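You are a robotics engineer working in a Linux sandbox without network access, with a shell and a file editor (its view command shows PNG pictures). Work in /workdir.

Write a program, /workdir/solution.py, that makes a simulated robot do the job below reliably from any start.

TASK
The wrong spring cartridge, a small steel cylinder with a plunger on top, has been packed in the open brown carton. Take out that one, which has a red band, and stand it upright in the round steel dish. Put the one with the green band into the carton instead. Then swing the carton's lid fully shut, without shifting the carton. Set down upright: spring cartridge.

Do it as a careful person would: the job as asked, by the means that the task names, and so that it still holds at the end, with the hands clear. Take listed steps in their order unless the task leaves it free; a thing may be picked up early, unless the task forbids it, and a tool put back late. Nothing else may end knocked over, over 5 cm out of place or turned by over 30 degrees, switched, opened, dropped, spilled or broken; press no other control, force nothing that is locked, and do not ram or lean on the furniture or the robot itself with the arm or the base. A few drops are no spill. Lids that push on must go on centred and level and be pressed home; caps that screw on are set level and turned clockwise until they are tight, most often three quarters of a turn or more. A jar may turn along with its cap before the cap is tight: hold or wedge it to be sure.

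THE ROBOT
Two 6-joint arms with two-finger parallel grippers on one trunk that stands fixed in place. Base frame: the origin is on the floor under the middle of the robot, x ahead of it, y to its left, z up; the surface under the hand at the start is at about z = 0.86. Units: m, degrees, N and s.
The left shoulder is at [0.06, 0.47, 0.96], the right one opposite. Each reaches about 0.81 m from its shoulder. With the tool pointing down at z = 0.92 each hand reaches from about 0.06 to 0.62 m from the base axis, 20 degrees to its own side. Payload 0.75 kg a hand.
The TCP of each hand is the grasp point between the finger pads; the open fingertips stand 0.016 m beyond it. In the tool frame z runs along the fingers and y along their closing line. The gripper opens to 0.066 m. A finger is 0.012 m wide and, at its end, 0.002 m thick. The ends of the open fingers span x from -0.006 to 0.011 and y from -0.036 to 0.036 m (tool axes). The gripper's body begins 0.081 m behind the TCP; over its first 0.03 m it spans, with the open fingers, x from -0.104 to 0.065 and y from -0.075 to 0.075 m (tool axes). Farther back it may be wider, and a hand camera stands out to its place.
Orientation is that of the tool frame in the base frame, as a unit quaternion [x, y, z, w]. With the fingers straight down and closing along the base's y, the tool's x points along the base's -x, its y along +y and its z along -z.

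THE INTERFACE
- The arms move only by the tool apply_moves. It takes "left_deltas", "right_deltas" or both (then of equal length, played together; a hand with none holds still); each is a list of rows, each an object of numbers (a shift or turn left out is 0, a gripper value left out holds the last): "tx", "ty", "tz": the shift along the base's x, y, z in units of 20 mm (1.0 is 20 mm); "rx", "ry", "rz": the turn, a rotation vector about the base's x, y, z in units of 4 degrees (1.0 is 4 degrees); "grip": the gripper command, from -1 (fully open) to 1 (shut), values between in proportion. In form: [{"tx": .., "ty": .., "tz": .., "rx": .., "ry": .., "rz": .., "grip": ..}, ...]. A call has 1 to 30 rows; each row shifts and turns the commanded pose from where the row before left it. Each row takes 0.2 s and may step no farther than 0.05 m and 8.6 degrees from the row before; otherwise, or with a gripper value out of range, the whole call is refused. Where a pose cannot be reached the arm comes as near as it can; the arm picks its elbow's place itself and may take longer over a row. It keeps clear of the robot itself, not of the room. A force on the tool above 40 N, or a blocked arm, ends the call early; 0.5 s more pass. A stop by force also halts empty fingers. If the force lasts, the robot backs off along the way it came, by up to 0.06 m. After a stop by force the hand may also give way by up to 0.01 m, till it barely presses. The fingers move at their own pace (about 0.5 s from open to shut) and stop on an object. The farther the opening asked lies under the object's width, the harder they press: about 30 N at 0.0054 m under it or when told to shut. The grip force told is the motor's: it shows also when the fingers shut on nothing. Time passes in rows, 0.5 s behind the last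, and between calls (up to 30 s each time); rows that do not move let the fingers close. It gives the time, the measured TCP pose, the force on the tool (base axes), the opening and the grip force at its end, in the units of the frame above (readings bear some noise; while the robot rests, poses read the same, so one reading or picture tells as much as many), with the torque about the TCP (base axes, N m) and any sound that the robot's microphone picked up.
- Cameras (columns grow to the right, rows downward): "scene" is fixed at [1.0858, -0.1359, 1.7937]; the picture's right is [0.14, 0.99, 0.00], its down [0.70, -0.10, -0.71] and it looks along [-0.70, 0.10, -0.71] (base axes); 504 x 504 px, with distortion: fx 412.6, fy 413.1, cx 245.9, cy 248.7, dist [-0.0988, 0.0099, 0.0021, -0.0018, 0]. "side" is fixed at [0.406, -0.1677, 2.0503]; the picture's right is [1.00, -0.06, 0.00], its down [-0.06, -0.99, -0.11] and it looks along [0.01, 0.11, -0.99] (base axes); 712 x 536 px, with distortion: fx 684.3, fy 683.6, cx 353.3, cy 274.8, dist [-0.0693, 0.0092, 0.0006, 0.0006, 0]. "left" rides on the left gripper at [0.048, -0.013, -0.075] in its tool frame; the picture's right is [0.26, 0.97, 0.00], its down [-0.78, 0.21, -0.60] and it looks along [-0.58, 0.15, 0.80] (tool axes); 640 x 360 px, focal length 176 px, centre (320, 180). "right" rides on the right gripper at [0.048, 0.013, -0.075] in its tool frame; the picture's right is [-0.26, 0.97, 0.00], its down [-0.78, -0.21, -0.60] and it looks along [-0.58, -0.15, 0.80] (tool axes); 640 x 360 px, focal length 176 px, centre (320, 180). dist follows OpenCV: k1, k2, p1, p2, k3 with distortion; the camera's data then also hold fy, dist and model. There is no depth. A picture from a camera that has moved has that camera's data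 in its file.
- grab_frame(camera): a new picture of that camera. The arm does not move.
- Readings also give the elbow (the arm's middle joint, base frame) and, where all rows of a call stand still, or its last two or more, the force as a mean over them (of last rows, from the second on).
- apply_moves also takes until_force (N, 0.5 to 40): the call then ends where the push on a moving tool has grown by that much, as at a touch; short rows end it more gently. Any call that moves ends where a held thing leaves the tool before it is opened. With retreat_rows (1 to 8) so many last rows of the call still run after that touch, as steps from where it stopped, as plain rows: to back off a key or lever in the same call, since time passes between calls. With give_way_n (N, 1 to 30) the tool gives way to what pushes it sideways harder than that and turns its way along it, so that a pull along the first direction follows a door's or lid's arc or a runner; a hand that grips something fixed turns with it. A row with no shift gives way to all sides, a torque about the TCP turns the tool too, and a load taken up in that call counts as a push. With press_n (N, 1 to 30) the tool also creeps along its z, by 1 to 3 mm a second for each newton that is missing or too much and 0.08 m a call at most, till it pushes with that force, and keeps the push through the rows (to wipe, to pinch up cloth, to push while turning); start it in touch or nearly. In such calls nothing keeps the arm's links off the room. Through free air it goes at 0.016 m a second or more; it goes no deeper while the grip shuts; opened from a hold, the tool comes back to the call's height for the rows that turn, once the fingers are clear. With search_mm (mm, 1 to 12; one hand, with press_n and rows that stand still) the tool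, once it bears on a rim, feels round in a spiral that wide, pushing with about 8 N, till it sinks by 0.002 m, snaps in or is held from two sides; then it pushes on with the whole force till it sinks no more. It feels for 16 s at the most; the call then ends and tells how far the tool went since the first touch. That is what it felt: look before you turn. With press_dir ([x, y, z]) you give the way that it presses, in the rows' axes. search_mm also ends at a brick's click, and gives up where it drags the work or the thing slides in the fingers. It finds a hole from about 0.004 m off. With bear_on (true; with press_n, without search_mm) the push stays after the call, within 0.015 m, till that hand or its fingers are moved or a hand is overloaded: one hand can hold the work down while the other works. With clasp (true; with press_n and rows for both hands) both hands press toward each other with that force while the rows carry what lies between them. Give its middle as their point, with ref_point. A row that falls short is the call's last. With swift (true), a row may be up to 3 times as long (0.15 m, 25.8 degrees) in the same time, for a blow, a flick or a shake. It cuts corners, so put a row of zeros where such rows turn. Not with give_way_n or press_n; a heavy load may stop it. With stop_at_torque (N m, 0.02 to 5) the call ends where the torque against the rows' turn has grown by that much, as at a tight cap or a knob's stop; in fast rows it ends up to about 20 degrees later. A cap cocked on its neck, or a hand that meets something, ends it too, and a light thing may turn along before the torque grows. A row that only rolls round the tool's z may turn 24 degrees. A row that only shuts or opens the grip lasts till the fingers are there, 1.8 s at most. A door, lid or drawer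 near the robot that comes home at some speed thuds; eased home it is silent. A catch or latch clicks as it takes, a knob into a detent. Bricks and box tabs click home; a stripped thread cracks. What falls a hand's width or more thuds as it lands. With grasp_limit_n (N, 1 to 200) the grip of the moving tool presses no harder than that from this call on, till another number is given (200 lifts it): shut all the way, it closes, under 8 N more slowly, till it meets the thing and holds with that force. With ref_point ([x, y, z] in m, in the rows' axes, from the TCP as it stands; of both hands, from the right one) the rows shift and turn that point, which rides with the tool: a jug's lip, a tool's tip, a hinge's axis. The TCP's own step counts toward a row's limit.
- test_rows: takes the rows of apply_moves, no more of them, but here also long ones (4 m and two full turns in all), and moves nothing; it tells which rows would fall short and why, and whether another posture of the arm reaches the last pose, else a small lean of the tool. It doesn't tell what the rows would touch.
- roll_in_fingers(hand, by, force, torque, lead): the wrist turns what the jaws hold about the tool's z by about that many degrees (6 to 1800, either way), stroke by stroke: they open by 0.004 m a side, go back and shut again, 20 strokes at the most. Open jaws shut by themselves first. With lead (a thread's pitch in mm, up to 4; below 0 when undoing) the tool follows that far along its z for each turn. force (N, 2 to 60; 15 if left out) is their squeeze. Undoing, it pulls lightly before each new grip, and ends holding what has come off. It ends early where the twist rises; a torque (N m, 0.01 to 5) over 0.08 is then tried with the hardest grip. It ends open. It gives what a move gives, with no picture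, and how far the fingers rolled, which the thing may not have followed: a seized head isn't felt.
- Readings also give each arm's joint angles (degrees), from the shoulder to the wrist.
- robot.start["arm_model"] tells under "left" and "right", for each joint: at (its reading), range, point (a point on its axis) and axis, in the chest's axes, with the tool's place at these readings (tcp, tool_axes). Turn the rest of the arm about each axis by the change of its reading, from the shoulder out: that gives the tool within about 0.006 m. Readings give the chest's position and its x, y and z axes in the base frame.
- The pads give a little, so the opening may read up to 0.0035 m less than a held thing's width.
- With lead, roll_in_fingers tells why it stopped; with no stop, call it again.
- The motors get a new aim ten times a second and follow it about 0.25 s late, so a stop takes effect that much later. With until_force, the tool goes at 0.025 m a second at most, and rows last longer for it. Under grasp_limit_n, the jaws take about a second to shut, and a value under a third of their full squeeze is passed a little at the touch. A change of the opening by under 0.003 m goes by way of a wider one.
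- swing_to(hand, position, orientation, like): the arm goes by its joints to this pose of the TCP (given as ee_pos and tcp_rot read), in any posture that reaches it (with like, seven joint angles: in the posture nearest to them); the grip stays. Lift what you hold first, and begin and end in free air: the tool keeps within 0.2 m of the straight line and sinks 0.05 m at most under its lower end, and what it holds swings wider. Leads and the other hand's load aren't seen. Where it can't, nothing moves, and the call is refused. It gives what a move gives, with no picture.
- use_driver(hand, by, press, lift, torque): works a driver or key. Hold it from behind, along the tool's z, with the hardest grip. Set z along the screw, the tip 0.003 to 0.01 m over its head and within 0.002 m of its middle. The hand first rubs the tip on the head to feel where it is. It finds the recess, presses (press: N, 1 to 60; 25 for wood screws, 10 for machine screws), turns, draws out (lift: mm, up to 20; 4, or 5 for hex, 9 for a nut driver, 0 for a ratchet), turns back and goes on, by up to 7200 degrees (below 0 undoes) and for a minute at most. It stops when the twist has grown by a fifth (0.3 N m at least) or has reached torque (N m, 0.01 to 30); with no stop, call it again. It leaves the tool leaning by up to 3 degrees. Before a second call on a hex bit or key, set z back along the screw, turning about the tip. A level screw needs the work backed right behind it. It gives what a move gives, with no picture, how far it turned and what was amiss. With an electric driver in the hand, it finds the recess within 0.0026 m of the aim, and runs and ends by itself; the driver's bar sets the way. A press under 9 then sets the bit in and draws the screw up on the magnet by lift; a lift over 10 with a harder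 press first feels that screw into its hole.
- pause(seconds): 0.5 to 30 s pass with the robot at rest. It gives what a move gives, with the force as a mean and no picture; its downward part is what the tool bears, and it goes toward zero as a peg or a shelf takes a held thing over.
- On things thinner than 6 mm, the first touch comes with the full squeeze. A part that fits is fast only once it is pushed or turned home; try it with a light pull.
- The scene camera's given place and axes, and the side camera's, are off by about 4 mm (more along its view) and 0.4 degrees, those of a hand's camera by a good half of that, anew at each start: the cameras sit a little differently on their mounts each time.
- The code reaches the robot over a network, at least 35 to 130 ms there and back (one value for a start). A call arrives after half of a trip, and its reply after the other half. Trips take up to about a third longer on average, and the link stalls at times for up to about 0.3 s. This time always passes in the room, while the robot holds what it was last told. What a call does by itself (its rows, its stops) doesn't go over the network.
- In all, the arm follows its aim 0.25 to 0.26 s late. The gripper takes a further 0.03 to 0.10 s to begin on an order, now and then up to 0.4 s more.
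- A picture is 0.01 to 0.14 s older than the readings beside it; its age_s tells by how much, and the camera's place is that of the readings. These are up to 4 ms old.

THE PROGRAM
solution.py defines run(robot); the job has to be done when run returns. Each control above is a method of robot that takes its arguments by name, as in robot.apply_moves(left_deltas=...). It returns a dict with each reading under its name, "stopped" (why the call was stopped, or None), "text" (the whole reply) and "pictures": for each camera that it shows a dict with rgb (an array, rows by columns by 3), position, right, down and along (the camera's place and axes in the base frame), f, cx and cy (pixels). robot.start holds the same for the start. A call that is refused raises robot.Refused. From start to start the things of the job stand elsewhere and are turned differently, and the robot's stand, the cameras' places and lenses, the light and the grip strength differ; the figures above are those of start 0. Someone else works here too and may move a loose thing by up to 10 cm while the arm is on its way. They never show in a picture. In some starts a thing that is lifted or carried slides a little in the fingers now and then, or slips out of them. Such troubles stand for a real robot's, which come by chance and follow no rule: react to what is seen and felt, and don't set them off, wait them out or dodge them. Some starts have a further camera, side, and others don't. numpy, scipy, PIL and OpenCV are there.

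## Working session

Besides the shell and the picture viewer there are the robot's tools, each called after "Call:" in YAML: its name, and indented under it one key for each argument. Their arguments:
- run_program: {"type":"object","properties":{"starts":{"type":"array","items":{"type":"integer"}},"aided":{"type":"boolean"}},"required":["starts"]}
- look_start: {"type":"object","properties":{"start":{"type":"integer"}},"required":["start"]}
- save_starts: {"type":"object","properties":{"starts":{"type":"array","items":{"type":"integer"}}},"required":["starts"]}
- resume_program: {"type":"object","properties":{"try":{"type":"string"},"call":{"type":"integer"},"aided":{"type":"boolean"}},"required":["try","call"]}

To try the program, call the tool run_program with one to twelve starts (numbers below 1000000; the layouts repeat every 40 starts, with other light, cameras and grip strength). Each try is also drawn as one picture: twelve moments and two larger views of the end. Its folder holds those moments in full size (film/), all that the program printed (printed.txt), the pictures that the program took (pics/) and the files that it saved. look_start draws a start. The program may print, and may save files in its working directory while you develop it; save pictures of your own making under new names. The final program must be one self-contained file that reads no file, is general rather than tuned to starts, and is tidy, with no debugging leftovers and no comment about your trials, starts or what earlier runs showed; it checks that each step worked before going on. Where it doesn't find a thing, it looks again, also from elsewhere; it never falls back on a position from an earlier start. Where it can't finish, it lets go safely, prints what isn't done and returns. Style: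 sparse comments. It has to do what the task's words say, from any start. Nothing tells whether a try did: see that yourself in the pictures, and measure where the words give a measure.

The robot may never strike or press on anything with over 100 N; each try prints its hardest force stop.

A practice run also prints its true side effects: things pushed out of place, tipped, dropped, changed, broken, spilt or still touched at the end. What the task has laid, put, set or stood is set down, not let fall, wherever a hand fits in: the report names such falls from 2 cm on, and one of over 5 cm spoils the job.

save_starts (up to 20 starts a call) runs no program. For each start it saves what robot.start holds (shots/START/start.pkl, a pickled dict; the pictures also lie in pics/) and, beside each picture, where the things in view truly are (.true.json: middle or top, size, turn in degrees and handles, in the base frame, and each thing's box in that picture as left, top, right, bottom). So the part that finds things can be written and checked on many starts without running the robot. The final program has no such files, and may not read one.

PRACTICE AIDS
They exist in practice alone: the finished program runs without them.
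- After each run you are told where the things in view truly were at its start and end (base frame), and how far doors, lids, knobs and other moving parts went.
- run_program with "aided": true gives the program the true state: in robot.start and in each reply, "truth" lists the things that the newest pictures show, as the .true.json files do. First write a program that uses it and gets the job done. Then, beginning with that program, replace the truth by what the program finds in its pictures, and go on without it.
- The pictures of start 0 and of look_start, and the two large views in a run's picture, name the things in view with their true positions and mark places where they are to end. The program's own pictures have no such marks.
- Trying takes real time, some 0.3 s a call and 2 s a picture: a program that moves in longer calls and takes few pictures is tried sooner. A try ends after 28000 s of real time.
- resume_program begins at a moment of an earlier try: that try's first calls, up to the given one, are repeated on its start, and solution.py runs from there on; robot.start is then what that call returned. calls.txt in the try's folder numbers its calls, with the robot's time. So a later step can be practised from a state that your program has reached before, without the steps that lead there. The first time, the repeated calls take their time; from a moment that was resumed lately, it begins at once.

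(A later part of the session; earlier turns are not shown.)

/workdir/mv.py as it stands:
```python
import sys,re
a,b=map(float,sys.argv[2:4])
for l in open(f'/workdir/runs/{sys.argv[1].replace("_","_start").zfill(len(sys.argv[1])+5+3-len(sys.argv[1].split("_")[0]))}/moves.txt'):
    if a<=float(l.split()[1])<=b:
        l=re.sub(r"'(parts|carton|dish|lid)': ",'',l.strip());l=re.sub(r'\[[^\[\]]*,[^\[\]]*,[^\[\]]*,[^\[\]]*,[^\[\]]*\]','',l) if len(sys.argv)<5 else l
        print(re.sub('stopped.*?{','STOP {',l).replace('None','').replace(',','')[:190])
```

Call:
run_program:
  starts: [2,11,14,23,26,39]
  aided: true

```text
start 2: the program ran to its end; ended at 557 s after 379 calls; force stops 0; side effects: none; picture: runs/018_start2/film.png
truly, at the start (base frame, m): spring cartridge middle [0.45, -0.049, 0.876], turned -90.0 degrees; dish top [0.43, -0.332, 0.874], turned 23.0 degrees; spring cartridge middle [0.419, -0.188, 0.873], turned -140.0 degrees; parts carton middle [0.45, -0.05, 0.916], turned 0.0 degrees; carton lid middle [0.45, 0.061, 1.054], turned to 110.1 degrees (shut 0.0, open 175.0); steel parts dish middle [0.43, -0.332, 0.881], turned 23.0 degrees; tare key middle [0.52, 0.446, 0.888], slid to -0.0 (shut 0.0, open 0.002); sample key middle [0.52, 0.42, 0.888], slid to -0.0 (shut 0.0, open 0.002); gauge zero key middle [0.579, 0.285, 0.985], slid to -0.0 (shut 0.0, open 0.002); gauge spindle middle [0.589, 0.285, 0.998], slid to -0.0 (shut 0.0, open 0.03); tester power switch middle [0.528, 0.62, 0.895], turned to -35.0 degrees (shut -35.0, open 35.0); lifting lever middle [0.579, 0.221, 1.044], turned to 0.0 degrees (shut 0.0, open 30.0); cartridge plunger middle [0.419, -0.188, 0.892], slid to -0.0 (shut 0.0, open 0.009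); counting scale middle [0.61, 0.47, 0.886], turned -90.0 degrees; carton tuck flap middle [0.45, 0.077, 1.128], turned to -4.0 degrees (shut -4.0, open 35.0); bagged timing belt middle [0.62, -0.43, 0.865], turned 16.0 degrees
truly, at the end (base frame, m): spring cartridge middle [0.427, -0.334, 0.887], turned -16.0 degrees; dish top [0.43, -0.332, 0.874], turned 23.0 degrees; spring cartridge middle [0.432, -0.056, 0.876], turned 169.0 degrees; parts carton middle [0.45, -0.05, 0.916], turned 0.0 degrees; carton lid middle [0.45, -0.051, 0.972], turned to -0.0 degrees (shut 0.0, open 175.0); cartridge plunger middle [0.427, -0.334, 0.906], slid to -0.0 (shut 0.0, open 0.009); steel parts dish middle [0.43, -0.332, 0.881], turned 23.0 degrees; tare key middle [0.52, 0.446, 0.888], slid to -0.0 (shut 0.0, open 0.002); sample key middle [0.52, 0.42, 0.888], slid to -0.0 (shut 0.0, open 0.002); gauge zero key middle [0.579, 0.285, 0.985], slid to -0.0 (shut 0.0, open 0.002); gauge spindle middle [0.589, 0.285, 0.998], slid to -0.0 (shut 0.0, open 0.03); tester power switch middle [0.528, 0.62, 0.895], turned to -35.0 degrees (shut -35.0, open 35.0); lifting lever middle [0.579, 0.221, 1.044], turned to 0.0 degrees (shut 0.0, open 30.0); counting scale middle [0.61, 0.47, 0.886], turned -90.0 degrees; carton tuck flap middle [0.45, -0.126, 0.962], turned to -0.6 degrees (shut -4.0, open 35.0); bagged timing belt middle [0.62, -0.43, 0.865], turned 16.0 degrees
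truly, parts that move: carton lid turns from 0 (shut) to 175 (open) degrees: 110.1 at the start, -0 to 110.4 on the way, -0 at the end; tare key slides from 0 (shut) to 2 (open) mm: -0 at the start, -0 to -0 on the way, -0 at the end; sample key slides from 0 (shut) to 2 (open) mm: -0 at the start, -0 to -0 on the way, -0 at the end; gauge zero key slides from 0 (shut) to 2 (open) mm: -0 at the start, -0 to -0 on the way, -0 at the end; gauge spindle slides from 0 (shut) to 30 (open) mm: -0 at the start, -0 to -0 on the way, -0 at the end; tester power switch turns from -35 (shut) to 35 (open) degrees: -35 at the start, -35 to -35 on the way, -35 at the end; lifting lever turns from 0 (shut) to 30 (open) degrees: 0 at the start, 0 to 0 on the way, 0 at the end; cartridge plunger slides from 0 (shut) to 9 (open) mm: -0 at the start, -0 to 3 on the way, -0 at the end
Trying again: the cartridge slipped out of the fingers.
Trying again: stopped in row 2 (right hand): the held thing left the tool; the commanded pose is now the measured one.
Trying again: the cartridge slipped out of the fingers.
Done.

start 11: the program ran to its end; ended at 569 s after 390 calls; force stops 0; side effects: none; picture: runs/018_start11/film.png
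truly, at the start (base frame, m): spring cartridge middle [0.5, -0.099, 0.876], turned -90.0 degrees; dish top [0.479, -0.383, 0.874], turned 11.0 degrees; spring cartridge middle [0.331, -0.333, 0.873], turned 38.0 degrees; parts carton middle [0.5, -0.1, 0.916], turned 0.0 degrees; carton lid middle [0.5, 0.011, 1.054], turned to 110.1 degrees (shut 0.0, open 175.0); cartridge plunger middle [0.331, -0.333, 0.892], slid to -0.0 (shut 0.0, open 0.009); steel parts dish middle [0.479, -0.383, 0.881], turned 11.0 degrees; tare key middle [0.57, 0.396, 0.888], slid to -0.0 (shut 0.0, open 0.002); sample key middle [0.57, 0.37, 0.888], slid to -0.0 (shut 0.0, open 0.002); tester power switch middle [0.578, 0.57, 0.895], turned to -35.0 degrees (shut -35.0, open 35.0); test key middle [0.585, 0.604, 0.894], slid to -0.0 (shut 0.0, open 0.002); gauge zero key middle [0.629, 0.235, 0.985], slid to -0.0 (shut 0.0, open 0.002); gauge spindle middle [0.639, 0.235, 0.998], slid to -0.0 (shut 0.0, open 0.03)
truly, at the end (base frame, m): spring cartridge middle [0.479, -0.381, 0.887], turned -90.0 degrees; dish top [0.479, -0.383, 0.874], turned 11.0 degrees; spring cartridge middle [0.386, -0.29, 0.872], turned 53.0 degrees; parts carton middle [0.5, -0.1, 0.916], turned 0.0 degrees; carton lid middle [0.5, 0.011, 1.054], turned to 110.1 degrees (shut 0.0, open 175.0); cartridge plunger middle [0.479, -0.381, 0.906], slid to -0.0 (shut 0.0, open 0.009); steel parts dish middle [0.479, -0.383, 0.881], turned 11.0 degrees; cartridge plunger middle [0.37, -0.279, 0.87], slid to -0.0 (shut 0.0, open 0.009); tare key middle [0.57, 0.396, 0.888], slid to -0.0 (shut 0.0, open 0.002); sample key middle [0.57, 0.37, 0.888], slid to -0.0 (shut 0.0, open 0.002); tester power switch middle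 [0.578, 0.57, 0.895], turned to -35.0 degrees (shut -35.0, open 35.0); test key middle [0.585, 0.604, 0.894], slid to -0.0 (shut 0.0, open 0.002); gauge zero key middle [0.629, 0.235, 0.985], slid to -0.0 (shut 0.0, open 0.002); gauge spindle middle [0.639, 0.235, 0.998], slid to -0.0 (shut 0.0, open 0.03)
truly, parts that move: carton lid turns from 0 (shut) to 175 (open) degrees: 110.1 at the start, 110.1 to 110.1 on the way, 110.1 at the end; cartridge plunger slides from 0 (shut) to 9 (open) mm: -0 at the start, -0 to 2.1 on the way, -0 at the end; tare key slides from 0 (shut) to 2 (open) mm: -0 at the start, -0 to -0 on the way, -0 at the end; sample key slides from 0 (shut) to 2 (open) mm: -0 at the start, -0 to -0 on the way, -0 at the end; tester power switch turns from -35 (shut) to 35 (open) degrees: -35 at the start, -35 to -35 on the way, -35 at the end; test key slides from 0 (shut) to 2 (open) mm: -0 at the start, -0 to -0 on the way, -0 at the end; gauge zero key slides from 0 (shut) to 2 (open) mm: -0 at the start, -0 to -0 on the way, -0 at the end; gauge spindle slides from 0 (shut) to 30 (open) mm: -0 at the start, -0 to -0 on the way, -0 at the end
Trying again: the cartridge slipped out of the fingers.
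Trying again: things are not where they were seen.
Trying again: things are not where they were seen.
Trying again: things are not where they were seen.
Trying again: things are not where they were seen.
Trying again: things are not where they were seen.
Trying again: things are not where they were seen.
Trying again: things are not where they were seen.
Trying again: things are not where they were seen.
Trying again: things are not where they were seen.
Trying again: things are not where they were seen.
Not done: stand the green cartridge in the carton; check that the red one still stands in the dish; shut the lid.

start 14: the program ran to its end; ended at 232 s after 145 calls; force stops 0; side effects: none; picture: runs/018_start14/film.png
truly, at the start (base frame, m): spring cartridge middle [0.45, -0.049, 0.876], turned -90.0 degrees; dish top [0.435, -0.343, 0.874], turned -137.0 degrees; spring cartridge middle [0.25, -0.152, 0.873], turned -33.0 degrees; parts carton middle [0.45, -0.05, 0.916], turned 0.0 degrees; carton lid middle [0.45, 0.061, 1.054], turned to 110.1 degrees (shut 0.0, open 175.0); steel parts dish middle [0.435, -0.343, 0.881], turned -137.0 degrees; sample key middle [0.52, 0.42, 0.888], slid to -0.0 (shut 0.0, open 0.002); gauge spindle middle [0.589, 0.285, 0.998], slid to -0.0 (shut 0.0, open 0.03); tester power switch middle [0.528, 0.62, 0.895], turned to -35.0 degrees (shut -35.0, open 35.0); lifting lever middle [0.579, 0.221, 1.044], turned to 0.0 degrees (shut 0.0, open 30.0); counting scale middle [0.61, 0.47, 0.886], turned -90.0 degrees; cartridge plunger middle [0.25, -0.152, 0.892], slid to -0.0 (shut 0.0, open 0.009); carton tuck flap middle [0.45, 0.077, 1.128], turned to -4.0 degrees (shut -4.0, open 35.0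); bagged timing belt middle [0.62, -0.43, 0.865], turned 16.0 degrees; height gauge middle [0.615, 0.285, 0.967], turned -90.0 degrees; bagged timing belt middle [0.616, -0.358, 0.867], turned -11.0 degrees
truly, at the end (base frame, m): spring cartridge middle [0.442, -0.326, 0.887], turned 167.0 degrees; dish top [0.435, -0.343, 0.874], turned -137.0 degrees; spring cartridge middle [0.447, -0.05, 0.876], turned 170.0 degrees; parts carton middle [0.45, -0.05, 0.916], turned 0.0 degrees; carton lid middle [0.45, -0.051, 0.972], turned to -0.0 degrees (shut 0.0, open 175.0); cartridge plunger middle [0.442, -0.326, 0.906], slid to -0.0 (shut 0.0, open 0.009); steel parts dish middle [0.435, -0.343, 0.881], turned -137.0 degrees; sample key middle [0.52, 0.42, 0.888], slid to -0.0 (shut 0.0, open 0.002); gauge spindle middle [0.589, 0.285, 0.998], slid to -0.0 (shut 0.0, open 0.03); tester power switch middle [0.528, 0.62, 0.895], turned to -35.0 degrees (shut -35.0, open 35.0); lifting lever middle [0.579, 0.221, 1.044], turned to 0.0 degrees (shut 0.0, open 30.0); counting scale middle [0.61, 0.47, 0.886], turned -90.0 degrees; carton tuck flap middle [0.45, -0.126, 0.962], turned to -0.6 degrees (shut -4.0, open 35.0); bagged timing belt middle [0.62, -0.43, 0.865], turned 16.0 degrees; height gauge middle [0.615, 0.285, 0.967], turned -90.0 degrees; bagged timing belt middle [0.616, -0.358, 0.867], turned -11.0 degrees
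truly, parts that move: carton lid turns from 0 (shut) to 175 (open) degrees: 110.1 at the start, -0 to 110.2 on the way, -0 at the end; sample key slides from 0 (shut) to 2 (open) mm: -0 at the start, -0 to -0 on the way, -0 at the end; gauge spindle slides from 0 (shut) to 30 (open) mm: -0 at the start, -0 to -0 on the way, -0 at the end; tester power switch turns from -35 (shut) to 35 (open) degrees: -35 at the start, -35 to -35 on the way, -35 at the end; lifting lever turns from 0 (shut) to 30 (open) degrees: 0 at the start, 0 to 0 on the way, 0 at the end; cartridge plunger slides from 0 (shut) to 9 (open) mm: -0 at the start, -0 to 4.1 on the way, -0 at the end; carton tuck flap turns from -4 (shut) to 35 (open) degrees: -4 at the start, -4 to 0.5 on the way, -0.6 at the end; bagged adjusting bolt top turns from 0 (shut) to 70 (open) degrees: 0.3 at the start, 0.3 to 0.3 on the way, 0.3 at the end
Done.

start 23: the program ran to its end; ended at 493 s after 313 calls; force stops 0; side effects: spring cartridge was dropped, not set down; spring cartridge was let fall 8 cm into its place; picture: runs/018_start23/film.png
truly, at the start (base frame, m): spring cartridge middle [0.45, -0.049, 0.876], turned -90.0 degrees; dish top [0.476, -0.34, 0.874], turned -96.0 degrees; spring cartridge middle [0.326, -0.347, 0.873], turned 100.0 degrees; parts carton middle [0.45, -0.05, 0.916], turned 0.0 degrees; carton lid middle [0.45, 0.061, 1.054], turned to 110.1 degrees (shut 0.0, open 175.0); cartridge plunger middle [0.326, -0.347, 0.892], slid to -0.0 (shut 0.0, open 0.009); tare key middle [0.52, 0.446, 0.888], slid to -0.0 (shut 0.0, open 0.002); sample key middle [0.52, 0.42, 0.888], slid to -0.0 (shut 0.0, open 0.002); steel parts dish middle [0.476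, -0.34, 0.881], turned -96.0 degrees; gauge zero key middle [0.579, 0.285, 0.985], slid to -0.0 (shut 0.0, open 0.002); gauge spindle middle [0.589, 0.285, 0.998], slid to -0.0 (shut 0.0, open 0.03); tester power switch middle [0.528, 0.62, 0.895], turned to -35.0 degrees (shut -35.0, open 35.0); lifting lever middle [0.579, 0.221, 1.044], turned to 0.0 degrees (shut 0.0, open 30.0); counting scale middle [0.61, 0.47, 0.886], turned -90.0 degrees; carton tuck flap middle [0.45, 0.077, 1.128], turned to -4.0 degrees (shut -4.0, open 35.0); bagged timing belt middle [0.62, -0.43, 0.865], turned 16.0 degrees
truly, at the end (base frame, m): spring cartridge middle [0.476, -0.34, 0.887], turned 160.0 degrees; dish top [0.476, -0.34, 0.874], turned -96.0 degrees; spring cartridge middle [0.444, -0.062, 0.876], turned -39.0 degrees; parts carton middle [0.45, -0.05, 0.916], turned 0.0 degrees; carton lid middle [0.45, -0.051, 0.972], turned to -0.0 degrees (shut 0.0, open 175.0); cartridge plunger middle [0.476, -0.34, 0.906], slid to -0.0 (shut 0.0, open 0.009); tare key middle [0.52, 0.446, 0.888], slid to -0.0 (shut 0.0, open 0.002); sample key middle [0.52, 0.42, 0.888], slid to -0.0 (shut 0.0, open 0.002); steel parts dish middle [0.476, -0.34, 0.881], turned -96.0 degrees; gauge zero key middle [0.579, 0.285, 0.985], slid to -0.0 (shut 0.0, open 0.002); gauge spindle middle [0.589, 0.285, 0.998], slid to -0.0 (shut 0.0, open 0.03); tester power switch middle [0.528, 0.62, 0.895], turned to -35.0 degrees (shut -35.0, open 35.0); lifting lever middle [0.579, 0.221, 1.044], turned to 0.0 degrees (shut 0.0, open 30.0); counting scale middle [0.61, 0.47, 0.886], turned -90.0 degrees; carton tuck flap middle [0.45, -0.126, 0.962], turned to -0.6 degrees (shut -4.0, open 35.0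); bagged timing belt middle [0.62, -0.43, 0.865], turned 16.0 degrees
truly, parts that move: carton lid turns from 0 (shut) to 175 (open) degrees: 110.1 at the start, -0 to 110.2 on the way, -0 at the end; cartridge plunger slides from 0 (shut) to 9 (open) mm: -0 at the start, -0 to 2.4 on the way, -0 at the end; tare key slides from 0 (shut) to 2 (open) mm: -0 at the start, -0 to -0 on the way, -0 at the end; sample key slides from 0 (shut) to 2 (open) mm: -0 at the start, -0 to -0 on the way, -0 at the end; gauge zero key slides from 0 (shut) to 2 (open) mm: -0 at the start, -0 to -0 on the way, -0 at the end; gauge spindle slides from 0 (shut) to 30 (open) mm: -0 at the start, -0 to -0 on the way, -0 at the end; tester power switch turns from -35 (shut) to 35 (open) degrees: -35 at the start, -35 to -35 on the way, -35 at the end; lifting lever turns from 0 (shut) to 30 (open) degrees: 0 at the start, 0 to 0 on the way, 0 at the end
Trying again: the cartridge slipped out of the fingers.
Trying again: the cartridge slipped out of the fingers.
Done.

start 26: the program ran to its end; ended at 433 s after 274 calls; force stops 0; side effects: none; picture: runs/018_start26/film.png
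truly, at the start (base frame, m): spring cartridge middle [0.5, -0.099, 0.876], turned -90.0 degrees; dish top [0.506, -0.372, 0.874], turned -95.0 degrees; spring cartridge middle [0.39, -0.331, 0.873], turned 79.0 degrees; parts carton middle [0.5, -0.1, 0.916], turned 0.0 degrees; carton lid middle [0.5, 0.011, 1.054], turned to 110.1 degrees (shut 0.0, open 175.0); cartridge plunger middle [0.39, -0.331, 0.892], slid to -0.0 (shut 0.0, open 0.009); steel parts dish middle [0.506, -0.372, 0.881], turned -95.0 degrees; tare key middle [0.57, 0.396, 0.888], slid to -0.0 (shut 0.0, open 0.002); tester power switch middle [0.578, 0.57, 0.895], turned to -35.0 degrees (shut -35.0, open 35.0); sample key middle [0.57, 0.37, 0.888], slid to -0.0 (shut 0.0, open 0.002); gauge spindle middle [0.639, 0.235, 0.998], slid to -0.0 (shut 0.0, open 0.03)
truly, at the end (base frame, m): spring cartridge middle [0.507, -0.372, 0.887], turned -90.0 degrees; dish top [0.506, -0.372, 0.874], turned -95.0 degrees; spring cartridge middle [0.504, -0.084, 0.876], turned 48.0 degrees; parts carton middle [0.5, -0.099, 0.916], turned 0.0 degrees; carton lid middle [0.5, -0.101, 0.972], turned to -0.0 degrees (shut 0.0, open 175.0); cartridge plunger middle [0.507, -0.372, 0.906], slid to -0.0 (shut 0.0, open 0.009); steel parts dish middle [0.506, -0.372, 0.881], turned -95.0 degrees; tare key middle [0.57, 0.396, 0.888], slid to -0.0 (shut 0.0, open 0.002); carton tuck flap middle [0.499, -0.175, 0.962], turned to -0.6 degrees (shut -4.0, open 35.0); tester power switch middle [0.578, 0.57, 0.895], turned to -35.0 degrees (shut -35.0, open 35.0); sample key middle [0.57, 0.37, 0.888], slid to -0.0 (shut 0.0, open 0.002); gauge spindle middle [0.639, 0.235, 0.998], slid to -0.0 (shut 0.0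, open 0.03)
truly, parts that move: carton lid turns from 0 (shut) to 175 (open) degrees: 110.1 at the start, -0 to 110.2 on the way, -0 at the end; cartridge plunger slides from 0 (shut) to 9 (open) mm: -0 at the start, -0 to -0 on the way, -0 at the end; tare key slides from 0 (shut) to 2 (open) mm: -0 at the start, -0 to -0 on the way, -0 at the end; tester power switch turns from -35 (shut) to 35 (open) degrees: -35 at the start, -35 to -35 on the way, -35 at the end; sample key slides from 0 (shut) to 2 (open) mm: -0 at the start, -0 to -0 on the way, -0 at the end; gauge spindle slides from 0 (shut) to 30 (open) mm: -0 at the start, -0 to -0 on the way, -0 at the end; carton tuck flap turns from -4 (shut) to 35 (open) degrees: -4 at the start, -4 to 0.7 on the way, -0.6 at the end; lifting lever turns from 0 (shut) to 30 (open) degrees: 0 at the start, 0 to 0 on the way, 0 at the end
Trying again: the cartridge is out of sight.
Trying again: the fingers missed the cartridge.
Trying again: things are not where they were seen.
Done.

start 39: the program ran to its end; ended at 251 s after 147 calls; force stops 0; side effects: none; picture: runs/018_start39/film.png
truly, at the start (base frame, m): spring cartridge middle [0.45, -0.099, 0.876], turned -90.0 degrees; dish top [0.433, -0.328, 0.874], turned 104.0 degrees; spring cartridge middle [0.291, -0.376, 0.873], turned 77.0 degrees; parts carton middle [0.45, -0.1, 0.916], turned 0.0 degrees; carton lid middle [0.45, 0.011, 1.054], turned to 110.1 degrees (shut 0.0, open 175.0); cartridge plunger middle [0.291, -0.376, 0.892], slid to -0.0 (shut 0.0, open 0.009); tare key middle [0.521, 0.396, 0.888], slid to -0.0 (shut 0.0, open 0.002); tester power switch middle [0.528, 0.57, 0.895], turned to -35.0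 degrees (shut -35.0, open 35.0); sample key middle [0.52, 0.37, 0.888], slid to -0.0 (shut 0.0, open 0.002); steel parts dish middle [0.433, -0.328, 0.881], turned 104.0 degrees; carton tuck flap middle [0.45, 0.027, 1.128], turned to -4.0 degrees (shut -4.0, open 35.0); gauge zero key middle [0.579, 0.235, 0.985], slid to -0.0 (shut 0.0, open 0.002); gauge spindle middle [0.589, 0.235, 0.998], slid to -0.0 (shut 0.0, open 0.03); counting scale middle [0.61, 0.42, 0.886], turned -90.0 degrees; lifting lever middle [0.579, 0.171, 1.044], turned to 0.0 degrees (shut 0.0, open 30.0); sensor tester middle [0.61, 0.62, 0.9], turned -90.0 degrees
truly, at the end (base frame, m): spring cartridge middle [0.426, -0.328, 0.887], turned -101.0 degrees; dish top [0.433, -0.328, 0.874], turned 104.0 degrees; spring cartridge middle [0.449, -0.098, 0.876], turned -53.0 degrees; parts carton middle [0.45, -0.1, 0.916], turned 0.0 degrees; carton lid middle [0.45, -0.102, 0.972], turned to -0.0 degrees (shut 0.0, open 175.0); carton tuck flap middle [0.45, -0.176, 0.962], turned to -0.6 degrees (shut -4.0, open 35.0); tare key middle [0.521, 0.396, 0.888], slid to -0.0 (shut 0.0, open 0.002); tester power switch middle [0.528, 0.57, 0.895], turned to -35.0 degrees (shut -35.0, open 35.0); sample key middle [0.52, 0.37, 0.888], slid to -0.0 (shut 0.0, open 0.002); cartridge plunger middle [0.426, -0.328, 0.906], slid to -0.0 (shut 0.0, open 0.009); steel parts dish middle [0.433, -0.328, 0.881], turned 104.0 degrees; gauge zero key middle [0.579, 0.235, 0.985], slid to -0.0 (shut 0.0, open 0.002); gauge spindle middle [0.589, 0.235, 0.998], slid to -0.0 (shut 0.0, open 0.03); counting scale middle [0.61, 0.42, 0.886], turned -90.0 degrees; lifting lever middle [0.579, 0.171, 1.044],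 turned to 0.0 degrees (shut 0.0, open 30.0); sensor tester middle [0.61, 0.62, 0.9], turned -90.0 degrees
truly, parts that move: carton lid turns from 0 (shut) to 175 (open) degrees: 110.1 at the start, -0 to 110.2 on the way, -0 at the end; cartridge plunger slides from 0 (shut) to 9 (open) mm: -0 at the start, -0 to 3.4 on the way, -0 at the end; tare key slides from 0 (shut) to 2 (open) mm: -0 at the start, -0 to -0 on the way, -0 at the end; tester power switch turns from -35 (shut) to 35 (open) degrees: -35 at the start, -35 to -35 on the way, -35 at the end; sample key slides from 0 (shut) to 2 (open) mm: -0 at the start, -0 to -0 on the way, -0 at the end; carton tuck flap turns from -4 (shut) to 35 (open) degrees: -4 at the start, -4 to 0.8 on the way, -0.6 at the end; gauge zero key slides from 0 (shut) to 2 (open) mm: -0 at the start, -0 to -0 on the way, -0 at the end; gauge spindle slides from 0 (shut) to 30 (open) mm: -0 at the start, -0 to -0 on the way, -0 at the end
Done.
```

```bash
cd /workdir && for s in 2 11 14 23 26 39; do python br.py 18_$s | cut -c1-2500; echo; done
```

```text
018_start2 choose 'r' 'head' 'dish' 7 15:pick gap0.0133 49:put dish 55:<the cartridge slipped out of the fingers.> 56:!!SLIP 56:<stopped in row 2 (right hand): the held thing left> choose 'r' 'body' 'lay' 19 68:pick gap0.0269 96:put lay 106:!!SLIP 106:<the cartridge slipped out of the fingers.> choose 'r' 'body' 'lay' 6 123:pick gap0.0211 159:put lay touch -1 load ([5, 0, 14], 90) choose 'r' 'body' 'stand' 11 220:pick gap0.0214 251:put stand touch 7 load ([0, -1, 12], -41) choose 'r' 'head' 'dish' 19 304:pick gap0.0133 336:put dish touch 0 load ([5, 0, 32], -2) choose 'r' 'body' 'carton' 10 400:pick gap0.0211 424:put carton touch -1 load ([3, 1, 10], 1) 509:swing_lid lidseen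 4 3.9 538:press_lid 546:!!None ['heard: thud'] touch 5 load None lidseen 0 -0.0 557:<Done.> 557 DONE 379 {[([427, -334, 887], 0), ([432, -56, 876], 0)], [430, -332], [450, -50, 0.0], -0.0}

018_start11 choose 'r' 'head' 'dish' 4 14:pick gap0.013 47:put dish touch -1 load ([2, -7, 36], 2) choose 'r' 'body' 'carton' 8 101:pick gap0.0238 117:put carton 120:!!SLIP 120:<the cartridge slipped out of the fingers.> choose 'r' 'body' 'lay' 19 126:pick gap0.0259 147:put lay touch -1 load ([4, 1, 10], 92) choose 'r' 'body' 'stand' 2 184:pick 199:<things are not where they were seen.> choose 'r' 'body' 'lay' 19 213:pick gap0.0276 231:put lay touch -3 load ([3, -1, 9], -94) choose 'r' 'body' 'lay' 19 266:pick gap0.0278 285:put lay touch -3 load ([3, -1, 10], -96) choose 'r' 'body' 'stand' 4 318:pick 333:<things are not where they were seen.> choose 'r' 'body' 'stand' 4 346:pick 361:<things are not where they were seen.> choose 'r' 'body' 'stand' 4 375:pick 389:<things are not where they were seen.> choose 'r' 'body' 'stand' 4 404:pick 418:<things are not where they were seen.> choose 'r' 'body' 'stand' 3 431:pick 445:<things are not where they were seen.> choose 'r' 'body' 'stand' 4 460:pick 474:<things are not where they were seen.> choose 'r' 'body' 'stand' 4 488:pick 502:<things are not where they were seen.> choose 'r' 'body' 'stand' 4 517:pick 531:<things are not where they were seen.> choose 'r' 'body' 'stand' 4 545:pick 559:<things are not where they were seen.> 569:<Not done: stand the green cartridge in the carton;> 569 DONE 390 {[([479, -381, 887], 0), ([386, -290, 872], 96)], [479, -383], [500, -100, 0.0], 110.1}

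018_start14 choose 'r' 'head' 'dish' 8 17:pick gap0.0129 51:put dish touch -3 load ([2, -7, 36], -7) choose 'r' 'body' 'carton' 9 101:pick gap0.0257 116:put carton touch -2 load ([3, 0, 20], 0) 180:swing_lid lidseen 4 3.8 209:press_lid touch 3 load None lidseen 0 -0.0 231:<Done.> 231 DONE 145 {[([442, -326, 887], 0), ([447, -50, 876], 0)], [435, -343], [450, -50, 0.0], -0.0}

018_start23 choose 'r' 'head' 'dish' 7 17:pick gap0.0129 49:put dish 68:!!SLIP 68:<the cartridge slipped out of the fingers.> choose 'r' 'body' 'lay' 18 77:pick gap0.0211 100:put lay touch -2 load ([2, -1, 9], 97) choose 'r' 'body' 'stand' 3 149:pick gap0.0211 172:put stand 176:!!SLIP 176:<the cartridge slipped out of the fingers.> choose 'r' 'body' 'stand' 3 190:pick gap0.0211 215:put stand touch -4 load ([0, 0, 13], -49) choose 'r' 'head' 'dish' 20 274:pick gap0.0129 290:put dish touch -7 load ([-1, 0, 43], 0) choose 'r' 'body' 'carton' 12 340:pick gap0.0252 360:put carton touch -1 load ([2, -1, 13], 0) 432:swing_lid lidseen 4 3.8 464:press_lid touch 0 load None lidseen 0 -0.0 492:<Done.> 492 DONE 313 {[([476, -340, 887], 0), ([444, -62, 876], 0)], [476, -340], [450, -50, 0.0], -0.0}

018_start26 choose 'r' 'body' 'dish' 3 16:pick gap0.0241 58:put dish touch 1 load ([2, -1, 11], 4) choose 'r' 'body' 'carton' 8 149:pick 161:<the cartridge is out of sight.> choose 'r' 'head' 'carton' 18 170:pick 188:!!None ['heard: click'] 190:<the fingers missed the cartridge.> choose 'r' 'body' 'stand' 2 200:pick 217:<things are not where they were seen.> choose 'r' 'body' 'stand' 4 228:pick gap0.0213 252:put stand touch -8 load ([-2, 0, 6], -54) choose 'r' 'body' 'carton' 11 296:pick gap0.0216 313:put carton touch -1 load ([3, 1, 15], 19) 379:swing_lid 400:!!None ['heard: thud'] lidseen 4 -0.0 409:press_lid touch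 11 load None lidseen 0 -0.0 433:<Done.> 433 DONE 274 {[([507, -372, 887], 0), ([504, -84, 876], 0)], [506, -372], [500, -99, 0.0], -0.0}

018_start39 choose 'r' 'head' 'dish' 6 16:pick gap0.013 45:put dish touch -5 load ([-1, -7, 38], -4) choose 'r' 'body' 'carton' 11 104:pick gap0.0253 122:put carton touch -4 load ([2, 0, 14], 2) 193:swing_lid lidseen 4 3.9 223:press_lid touch 2 load None lidseen 0 -0.0 251:<Done.> 251 DONE 147 {[([426, -328, 887], 0), ([449, -98, 876], 0)], [433, -328], [450, -100, 0.0], -0.0}
```

```bash
cd /workdir && python br.py 18_23 45 80 | cut -c1-220; python mv.py 18_23 45 72 a | cut -c1-250; cat runs/018_start23/printed.txt; grep -n -i -E "left the tool|slip|fall|thud" runs/018_start23/calls.txt | cut -c1-400 | head
```

```text
  47.3 #7 call 28 right {[([450, -49, 876], 0), ([326, -347, 873], 0)], [476, -340], [450, -50, 0.0], 110.1}
  47.3    at [447 -48 917] want [446 -48 915][-67   0  15] dz 4 E [ 0.7  1.  -1.4] gap 0.0459
  47.3    hand [ 0  0 -1] [ 0.6  0.3 -0. ] 0.82
  47.3    cart [448 -45 882] moved [0 0 0] axis [-1. -1. 57.] fit 0.72 red 0.22
  49.8 grip 0 0.0129 [447 -48 915]
  49.8 BEGIN put
  49.8    drop dish 20 [ 476 -344  924][-67  -1   0]
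  49.8    drop dish 20 [ 476 -344  924][-67  -1   0]
  49.8    way [ 476 -344  924][-67  -1   0] [ 476 -344 1059][-67  -1   0] [20 20 20 20 20 20 20 20 20 20]
  49.8    way [446 -49 914][-67   0  15] [ 449  -54 1049][-67   0  17] [19 20 20 20 20 20 20 20 20 20]
  60.3    route right [ 476 -344 1059][-67  -1   0] 11 20
  64.5 #8 call 40 right {[([468, -350, 1019], 16), ([326, -347, 873], 0)], [476, -340], [450, -50, 0.0], 110.2}
  64.5    at [ 475 -347 1059] want [ 476 -344 1059][-67  -1   0] dz 3 E [ 1.3  1.3 -1.5] gap 0.0129
  64.5    hand [ 1 -4 -5] [-1.2  0.   0. ] 0.72
  64.5    cart [ 468 -349 1017] moved [-6 -3 -3] axis [13.  5. 55.] fit 0.62 red 0.33
  64.5    drop dish 20 [ 481 -336  927][-67   1   0]
  64.5    way [ 481 -336  927][-67   1   0] [ 481 -336 1062][-67   1   0] [20 20 20 20 20 20 20 20 20 20]
  64.5    route right [ 481 -336 1062][-67   1   0] 2 20
  68.8    !! stopped in row 5 (right hand): the held thing left the tool; the commanded pose is now the measured one []
  68.8 SAY Trying again: the cartridge slipped out of the fingers.
  68.8 BEGIN survey
  70.0    route right [ 301 -470 1158][0 0 0] 11 20
  73.1 #9 call 45 scene {[([478, -348, 886], 95), ([326, -347, 873], 0)], [476, -340], [450, -50, 0.0], 110.2}
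  73.1 carton [449 -51] [ -0.1 108. ] 0.76
  73.1 dish [ 475 -343] 0.73
  73.1    route right [ 401 -362 1037][18 32  0] 8 20
  77.8 #10 call 48 right {[([478, -348, 886], 95), ([326, -347, 873], 0)], [476, -340], [450, -50, 0.0], 110.2}
  77.8    at [ 400 -361 1038] want [ 401 -362 1037][18 32  0] dz -2 E [ 0.2  1.3 -1.5] gap 0.0
  77.8    hand [-1 -3  1] [ 0.4 -0.2 -0. ] 0.78
  77.8    spots [[622, -423]]
  77.8    cart [ 484 -346  883] moved [ 1 -9 -7] axis [43. 37. -5.] fit 0.65 red 0.39
  77.8 found red [ 481 -346  886] [ 8.  6. -1.] 0.65
  77.8    grasp right 0.0 -18 [ 486 -343  893][ 40 -20  -1]
  77.8    grasp left 0.0 -2519 [ 464 -323  887][ 38   0 -79]
  77.8    grasp right 0.0 -13 [ 482 -346  895][-140   21    1]
  77.8    grasp left 0.0 -2091 [ 477 -336  886][ 50 -63 -53]
  77.8    grasp right 0.0 18 [ 481 -343  895][40  2 -1]
  77.8    grasp right 0.0 18 [ 481 -343  895][40  2 -1]
  77.8 choose ('r', 'body', 'lay', np.int64(18))
  77.8 BEGIN pick

26 46.1 right 3 [446 -47 926] 0.0459 0.1 [2.8 4.9 4.8] [50.3 37.1 0.0 61.5 -8.3 67.9 118.1]  {[([450 -49 876] 0) ([326 -347 873] 0)] [476 -340] [450 -50 0.0] 110.1}
27 47.3 right 3 [447 -48 913] 0.0459 0.1 [2.1 3.9 6.4] [50.2 37.5 0.0 63.3 -8.4 65.6 118.2]  {[([450 -49 876] 0) ([326 -347 873] 0)] [476 -340] [450 -50 0.0] 110.1}
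29 49.8 right 3 [447 -48 912] 0.0129 29.2 [2.5 3.2 6.9] [50.1 37.6 0.0 63.4 -8.4 65.4 118.2]  {[([450 -49 877] 1) ([326 -347 873] 0)] [476 -340] [450 -50 0.0] 110.1}
30 51.4 right 3 [445 -52 912] 0.0129 28.6 [-8.9 -11.1 -6.1] [50.3 37.6 0.0 63.2 -9.1 67.2 118.8]  {[([448 -54 877] 2) ([326 -347 873] 0)] [476 -340] [450 -50 0.0] 110.2}
31 52.6 right 3 [447 -49 922] 0.0129 28.8 [-5.7 -7.5 -7.9] [50.3 37.6 0.0 61.6 -9.0 68.1 118.3]  {[([450 -51 886] 1) ([326 -347 873] 0)] [476 -340] [450 -50 0.0] 110.2}
32 53.8 right 3 [447 -49 932] 0.0129 29.0 [-1.1 -2.3 -10.1] [50.4 37.5 0.0 59.5 -9.0 70.4 118.2]  {[([451 -51 896] 1) ([326 -347 873] 0)] [476 -340] [450 -50 0.0] 110.2}
33 54.9 right 2 [447 -48 942] 0.0129 28.5 [7.1 10.1 -4.5] [50.4 36.5 0.0 59.5 -8.8 70.5 117.9]  {[([450 -50 907] 1) ([326 -347 873] 0)] [476 -340] [450 -50 0.0] 110.2}
34 56.1 right 3 [446 -49 955] 0.0129 29.0 [-0.5 -0.7 -9.4] [50.4 36.1 0.0 57.8 -8.7 72.7 117.6]  {[([450 -50 919] 1) ([326 -347 873] 0)] [476 -340] [450 -50 0.0] 110.2}
35 58.1 right 7 [ 449  -54 1030] 0.0129 29.2 [-8.8 -11.5 -9.3] [50.2 38.1 0.0 40.0 -9.6 89.2 114.7]  {[([454 -57 994] 1) ([326 -347 873] 0)] [476 -340] [450 -50 0.0] 110.2}
36 59.3 right 3 [ 450  -52 1036] 0.0129 28.9 [16.3 21.2 5.7] [50.2 37.1 0.0 40.6 -9.2 87.9 114.8]  {[([455 -54 1000] 1) ([326 -347 873] 0)] [476 -340] [450 -50 0.0] 110.2}
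37 60.3 right 2 [ 449  -54 1048] 0.0129 29.2 [20.1 24.4 8.8] [50.1 35.6 0.0 41.2 -9.2 87.5 114.7]  {[([455 -56 1012] 2) ([326 -347 873] 0)] [476 -340] [450 -50 0.0] 110.2}
38 63.3 right 12 [ 482 -340 1040] 0.0129 29.1 [18.4 7.7 2.6] [17.8 17.2 0.0 70.7 -1.6 93.2 83.1]  {[([475 -345 1004] 17) ([326 -347 873] 0)] [476 -340] [450 -50 0.0] 110.2}
39 64.5 right 3 [ 475 -347 1056] 0.0129 29.4 [18.3 6.0 6.7] [17.0 14.4 0.0 71.9 -0.9 93.3 82.6]  {[([468 -350 1019] 16) ([326 -347 873] 0)] [476 -340] [450 -50 0.0] 110.2}
41 66.7 right 3 [ 481 -337 1060] 0.0129 29.4 [-17.3 -7.0 -10.3] [18.7 16.2 0.0 68.3 -2.5 94.9 84.0]  {[([475 -341 1023] 16) ([326 -347 873] 0)] [476 -340] [450 -50 0.0] 110.2}
42 68.8 right 5 [ 483 -337 1017] 0.0 21.4 [-1.3 0.5 -1.7] [18.7 16.3 0.0 76.4 -2.5 86.6 84.4] STOP {[([478 -348 886] 95) ([326 -347 873] 0)] [476 -340] [450 -50 0.0] 110.2}
43 70.0 right 3 [ 482 -337 1030] 0.0 21.2 [-12.1 -4.2 -7.1] [18.7 16.3 0.0 74.1 -2.5 89.3 84.3]  {[([478 -348 886] 95) ([326 -347 873] 0)] [476 -340] [450 -50 0.0] 110.2}
Trying again: the cartridge slipped out of the fingers.
Trying again: the cartridge slipped out of the fingers.
Done.
```

```bash
cd /workdir && python br.py 18_11 300 365 | cut -c1-220
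```

```text
 307.3 touch -3 load ([3, -1, 10], -96)
 308.6 grip 0.046 0.0458 [ 390 -291  876]
 308.6 BEGIN survey
 308.6    way [ 389 -291  892][-30  -2   0] [ 389 -291 1027][-30  -2   0] [20 20 20 20 20 20 20 20 20 20]
 312.6    route right [ 301 -470 1159][0 0 0] 9 20
 315.2 #57 call 215 scene {[([479, -381, 887], 0), ([386, -290, 872], 96)], [479, -383], [500, -100, 0.0], 110.1}
 315.2 carton [ 505 -100] [ -0.1 110. ] 0.77
 315.2 dish [ 483 -386] 0.71
 315.2    route right [ 314 -332 1023][28 32  0] 8 20
 318.9 #58 call 217 right {[([479, -381, 887], 0), ([386, -290, 872], 96)], [479, -383], [500, -100, 0.0], 110.1}
 318.9    at [ 314 -335 1020] want [ 314 -332 1023][28 32  0] dz 1 E [ 4.1  2.8 -7. ] gap 0.0458
 318.9    spots [[382, -296]]
 318.9    cart [ 386 -297  872] moved [-3 -6 -4] axis [-45.  32. -14.] fit 0.54 red -0.46
 318.9 found green [ 386 -297  872] [-8.  6. -1.] 0.54
 318.9    grasp right 0.0 -14 [ 380 -292  876][144 -49   0]
 318.9    grasp left 0.0 -612 [ 377 -282  871][-214  -81   31]
 318.9    grasp right 0.0 4 [ 382 -294  880][-35  47   0]
 318.9    grasp left 0.0 -828 [ 378 -281  871][-216  -81   31]
 318.9    grasp right 0.0 4 [ 382 -294  880][-35  47   0]
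 318.9 choose ('r', 'body', 'stand', np.int64(4))
 318.9 BEGIN pick
 322.4 grip 0.046 0.0458 [ 314 -335 1019]
 322.4    grasp right 0.0 4 [ 382 -294  880][-35  47   0]
 322.4    way [ 382 -294  880][-35  47   0] [ 382 -294 1030][-35  47   2] [15 20 20 20 20 20 20 20 20 20 20]
 322.4    route right [ 382 -294 1030][-35  47   2] 11 20
 325.6 #59 call 220 right {[([479, -381, 887], 0), ([386, -290, 872], 96)], [479, -383], [500, -100, 0.0], 110.1}
 325.6    at [ 380 -297 1028] want [ 382 -294 1030][-35  47   2] dz 1 E [ 4.1  2.8 -7. ] gap 0.0458
 325.6    cart [ 418 -302  883] moved [31 -5 11] axis [-44.  35. -10.] fit 0.05 red 0.0
 325.6    grasp right 0.0 4 [ 382 -294  880][-35  47   0]
 325.6    way [ 382 -294  880][-35  47   0] [ 382 -294 1030][-35  47   2] [15 20 20 20 20 20 20 20 20 20 20]
 325.6    route right [ 382 -294 1030][-35  47   2] 2 20
 329.1 #60 call 223 right {[([479, -381, 887], 0), ([386, -290, 872], 96)], [479, -383], [500, -100, 0.0], 110.1}
 329.1    at [ 381 -295  973] want [ 382 -294  970][-35  47   2] dz 1 E [ 4.1  2.8 -7. ] gap 0.0458
 329.1    cart [ 388 -279  879] moved [ 1 18  7] axis [-50.  28.  -2.] fit 0.44 red -0.24
 333.0 #61 call 227 right {[([479, -381, 887], 0), ([386, -290, 872], 96)], [479, -383], [500, -100, 0.0], 110.1}
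 333.0    at [ 382 -295  924] want [ 382 -294  925][-35  47   2] dz 1 E [ 4.1  2.8 -7. ] gap 0.0458
 333.0    cart [ 388 -275  879] moved [ 2 22  7] axis [-47.  32.  -5.] fit 0.6 red -0.62
 333.0 SAY Trying again: things are not where they were seen.
 333.0 BEGIN survey
 333.0    way [ 382 -294  925][-35  47   2] [ 382 -294 1030][-35  47   2] [20 20 20 20 20 20 20 20]
 339.7    route right [ 301 -470 1159][0 0 0] 10 20
 342.5 #62 call 234 scene {[([479, -381, 887], 0), ([386, -290, 872], 96)], [479, -383], [500, -100, 0.0], 110.1}
 342.5 carton [ 505 -100] [ -0.1 110. ] 0.77
 342.5 dish [ 483 -386] 0.71
 342.5    route right [ 315 -319 1025][31 32  0] 8 20
 346.1 #63 call 236 right {[([479, -381, 887], 0), ([386, -290, 872], 96)], [479, -383], [500, -100, 0.0], 110.1}
 346.1    at [ 314 -320 1024] want [ 315 -319 1025][31 32  0] dz 1 E [ 4.1  2.8 -7. ] gap 0.0458
 346.1    spots [[384, -295]]
 346.1    cart [ 387 -296  873] moved [ -2 -20  -3] axis [-49.  28.  -9.] fit 0.54 red -0.48
 346.1 found green [ 387 -296  872] [-9.  5. -1.] 0.54
 346.1    grasp right 0.0 -13 [ 380 -291  876][149 -47   0]
 346.1    grasp left 0.0 -591 [ 375 -277  871][-203  -79   35]
 346.1    grasp right 0.0 4 [ 383 -293  880][-30  47   0]
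 346.1    grasp left 0.0 -806 [ 375 -277  871][-201  -78   37]
 346.1    grasp right 0.0 4 [ 383 -293  880][-30  47   0]
 346.1 choose ('r', 'body', 'stand', np.int64(4))
 346.1 BEGIN pick
 350.9 grip 0.046 0.0458 [ 314 -320 1024]
 350.9    grasp right 0.0 4 [ 383 -293  880][-30  47   0]
 350.9    way [ 383 -293  880][-30  47   0] [ 383 -293 1030][-30  47   0] [15 20 20 20 20 20 20 20 20 20 20]
 350.9    route right [ 383 -293 1030][-30  47   0] 10 20
 353.8 #64 call 239 right {[([479, -381, 887], 0), ([386, -290, 872], 96)], [479, -383], [500, -100, 0.0], 110.1}
 353.8    at [ 380 -295 1028] want [ 383 -293 1030][-30  47   0] dz 1 E [ 4.1  2.8 -7. ] gap 0.0458
 353.8    cart [ 409 -301  884] moved [22 -6 12] axis [-50.  25. -10.] fit 0.05 red 0.0
 353.8    grasp right 0.0 4 [ 383 -293  880][-30  47   0]
 353.8    way [ 383 -293  880][-30  47   0] [ 383 -293 1030][-30  47   0] [15 20 20 20 20 20 20 20 20 20 20]
 353.8    route right [ 383 -293 1030][-30  47   0] 2 20
 357.4 #65 call 242 right {[([479, -381, 887], 0), ([386, -290, 872], 96)], [479, -383], [500, -100, 0.0], 110.1}
 357.4    at [ 382 -294  972] want [ 383 -293  970][-30  47   0] dz 1 E [ 4.1  2.8 -7. ] gap 0.0458
 357.4    cart [ 388 -279  879] moved [ 0 17  7] axis [-49.  28.  -2.] fit 0.5 red -0.38
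 361.4 #66 call 246 right {[([479, -381, 887], 0), ([386, -290, 872], 96)], [479, -383], [500, -100, 0.0], 110.1}
 361.4    at [ 383 -294  925] want [ 383 -293  925][-30  47   0] dz 1 E [ 4.1  2.8 -7. ] gap 0.0458
 361.4    cart [ 388 -274  879] moved [ 0 21  7] axis [-49.  29.  -6.] fit 0.66 red -0.62
 361.4 SAY Trying again: things are not where they were seen.
 361.4 BEGIN survey
 361.4    way [ 383 -293  925][-30  47   0] [ 383 -293 1030][-30  47   0] [20 20 20 20 20 20 20 20]
```

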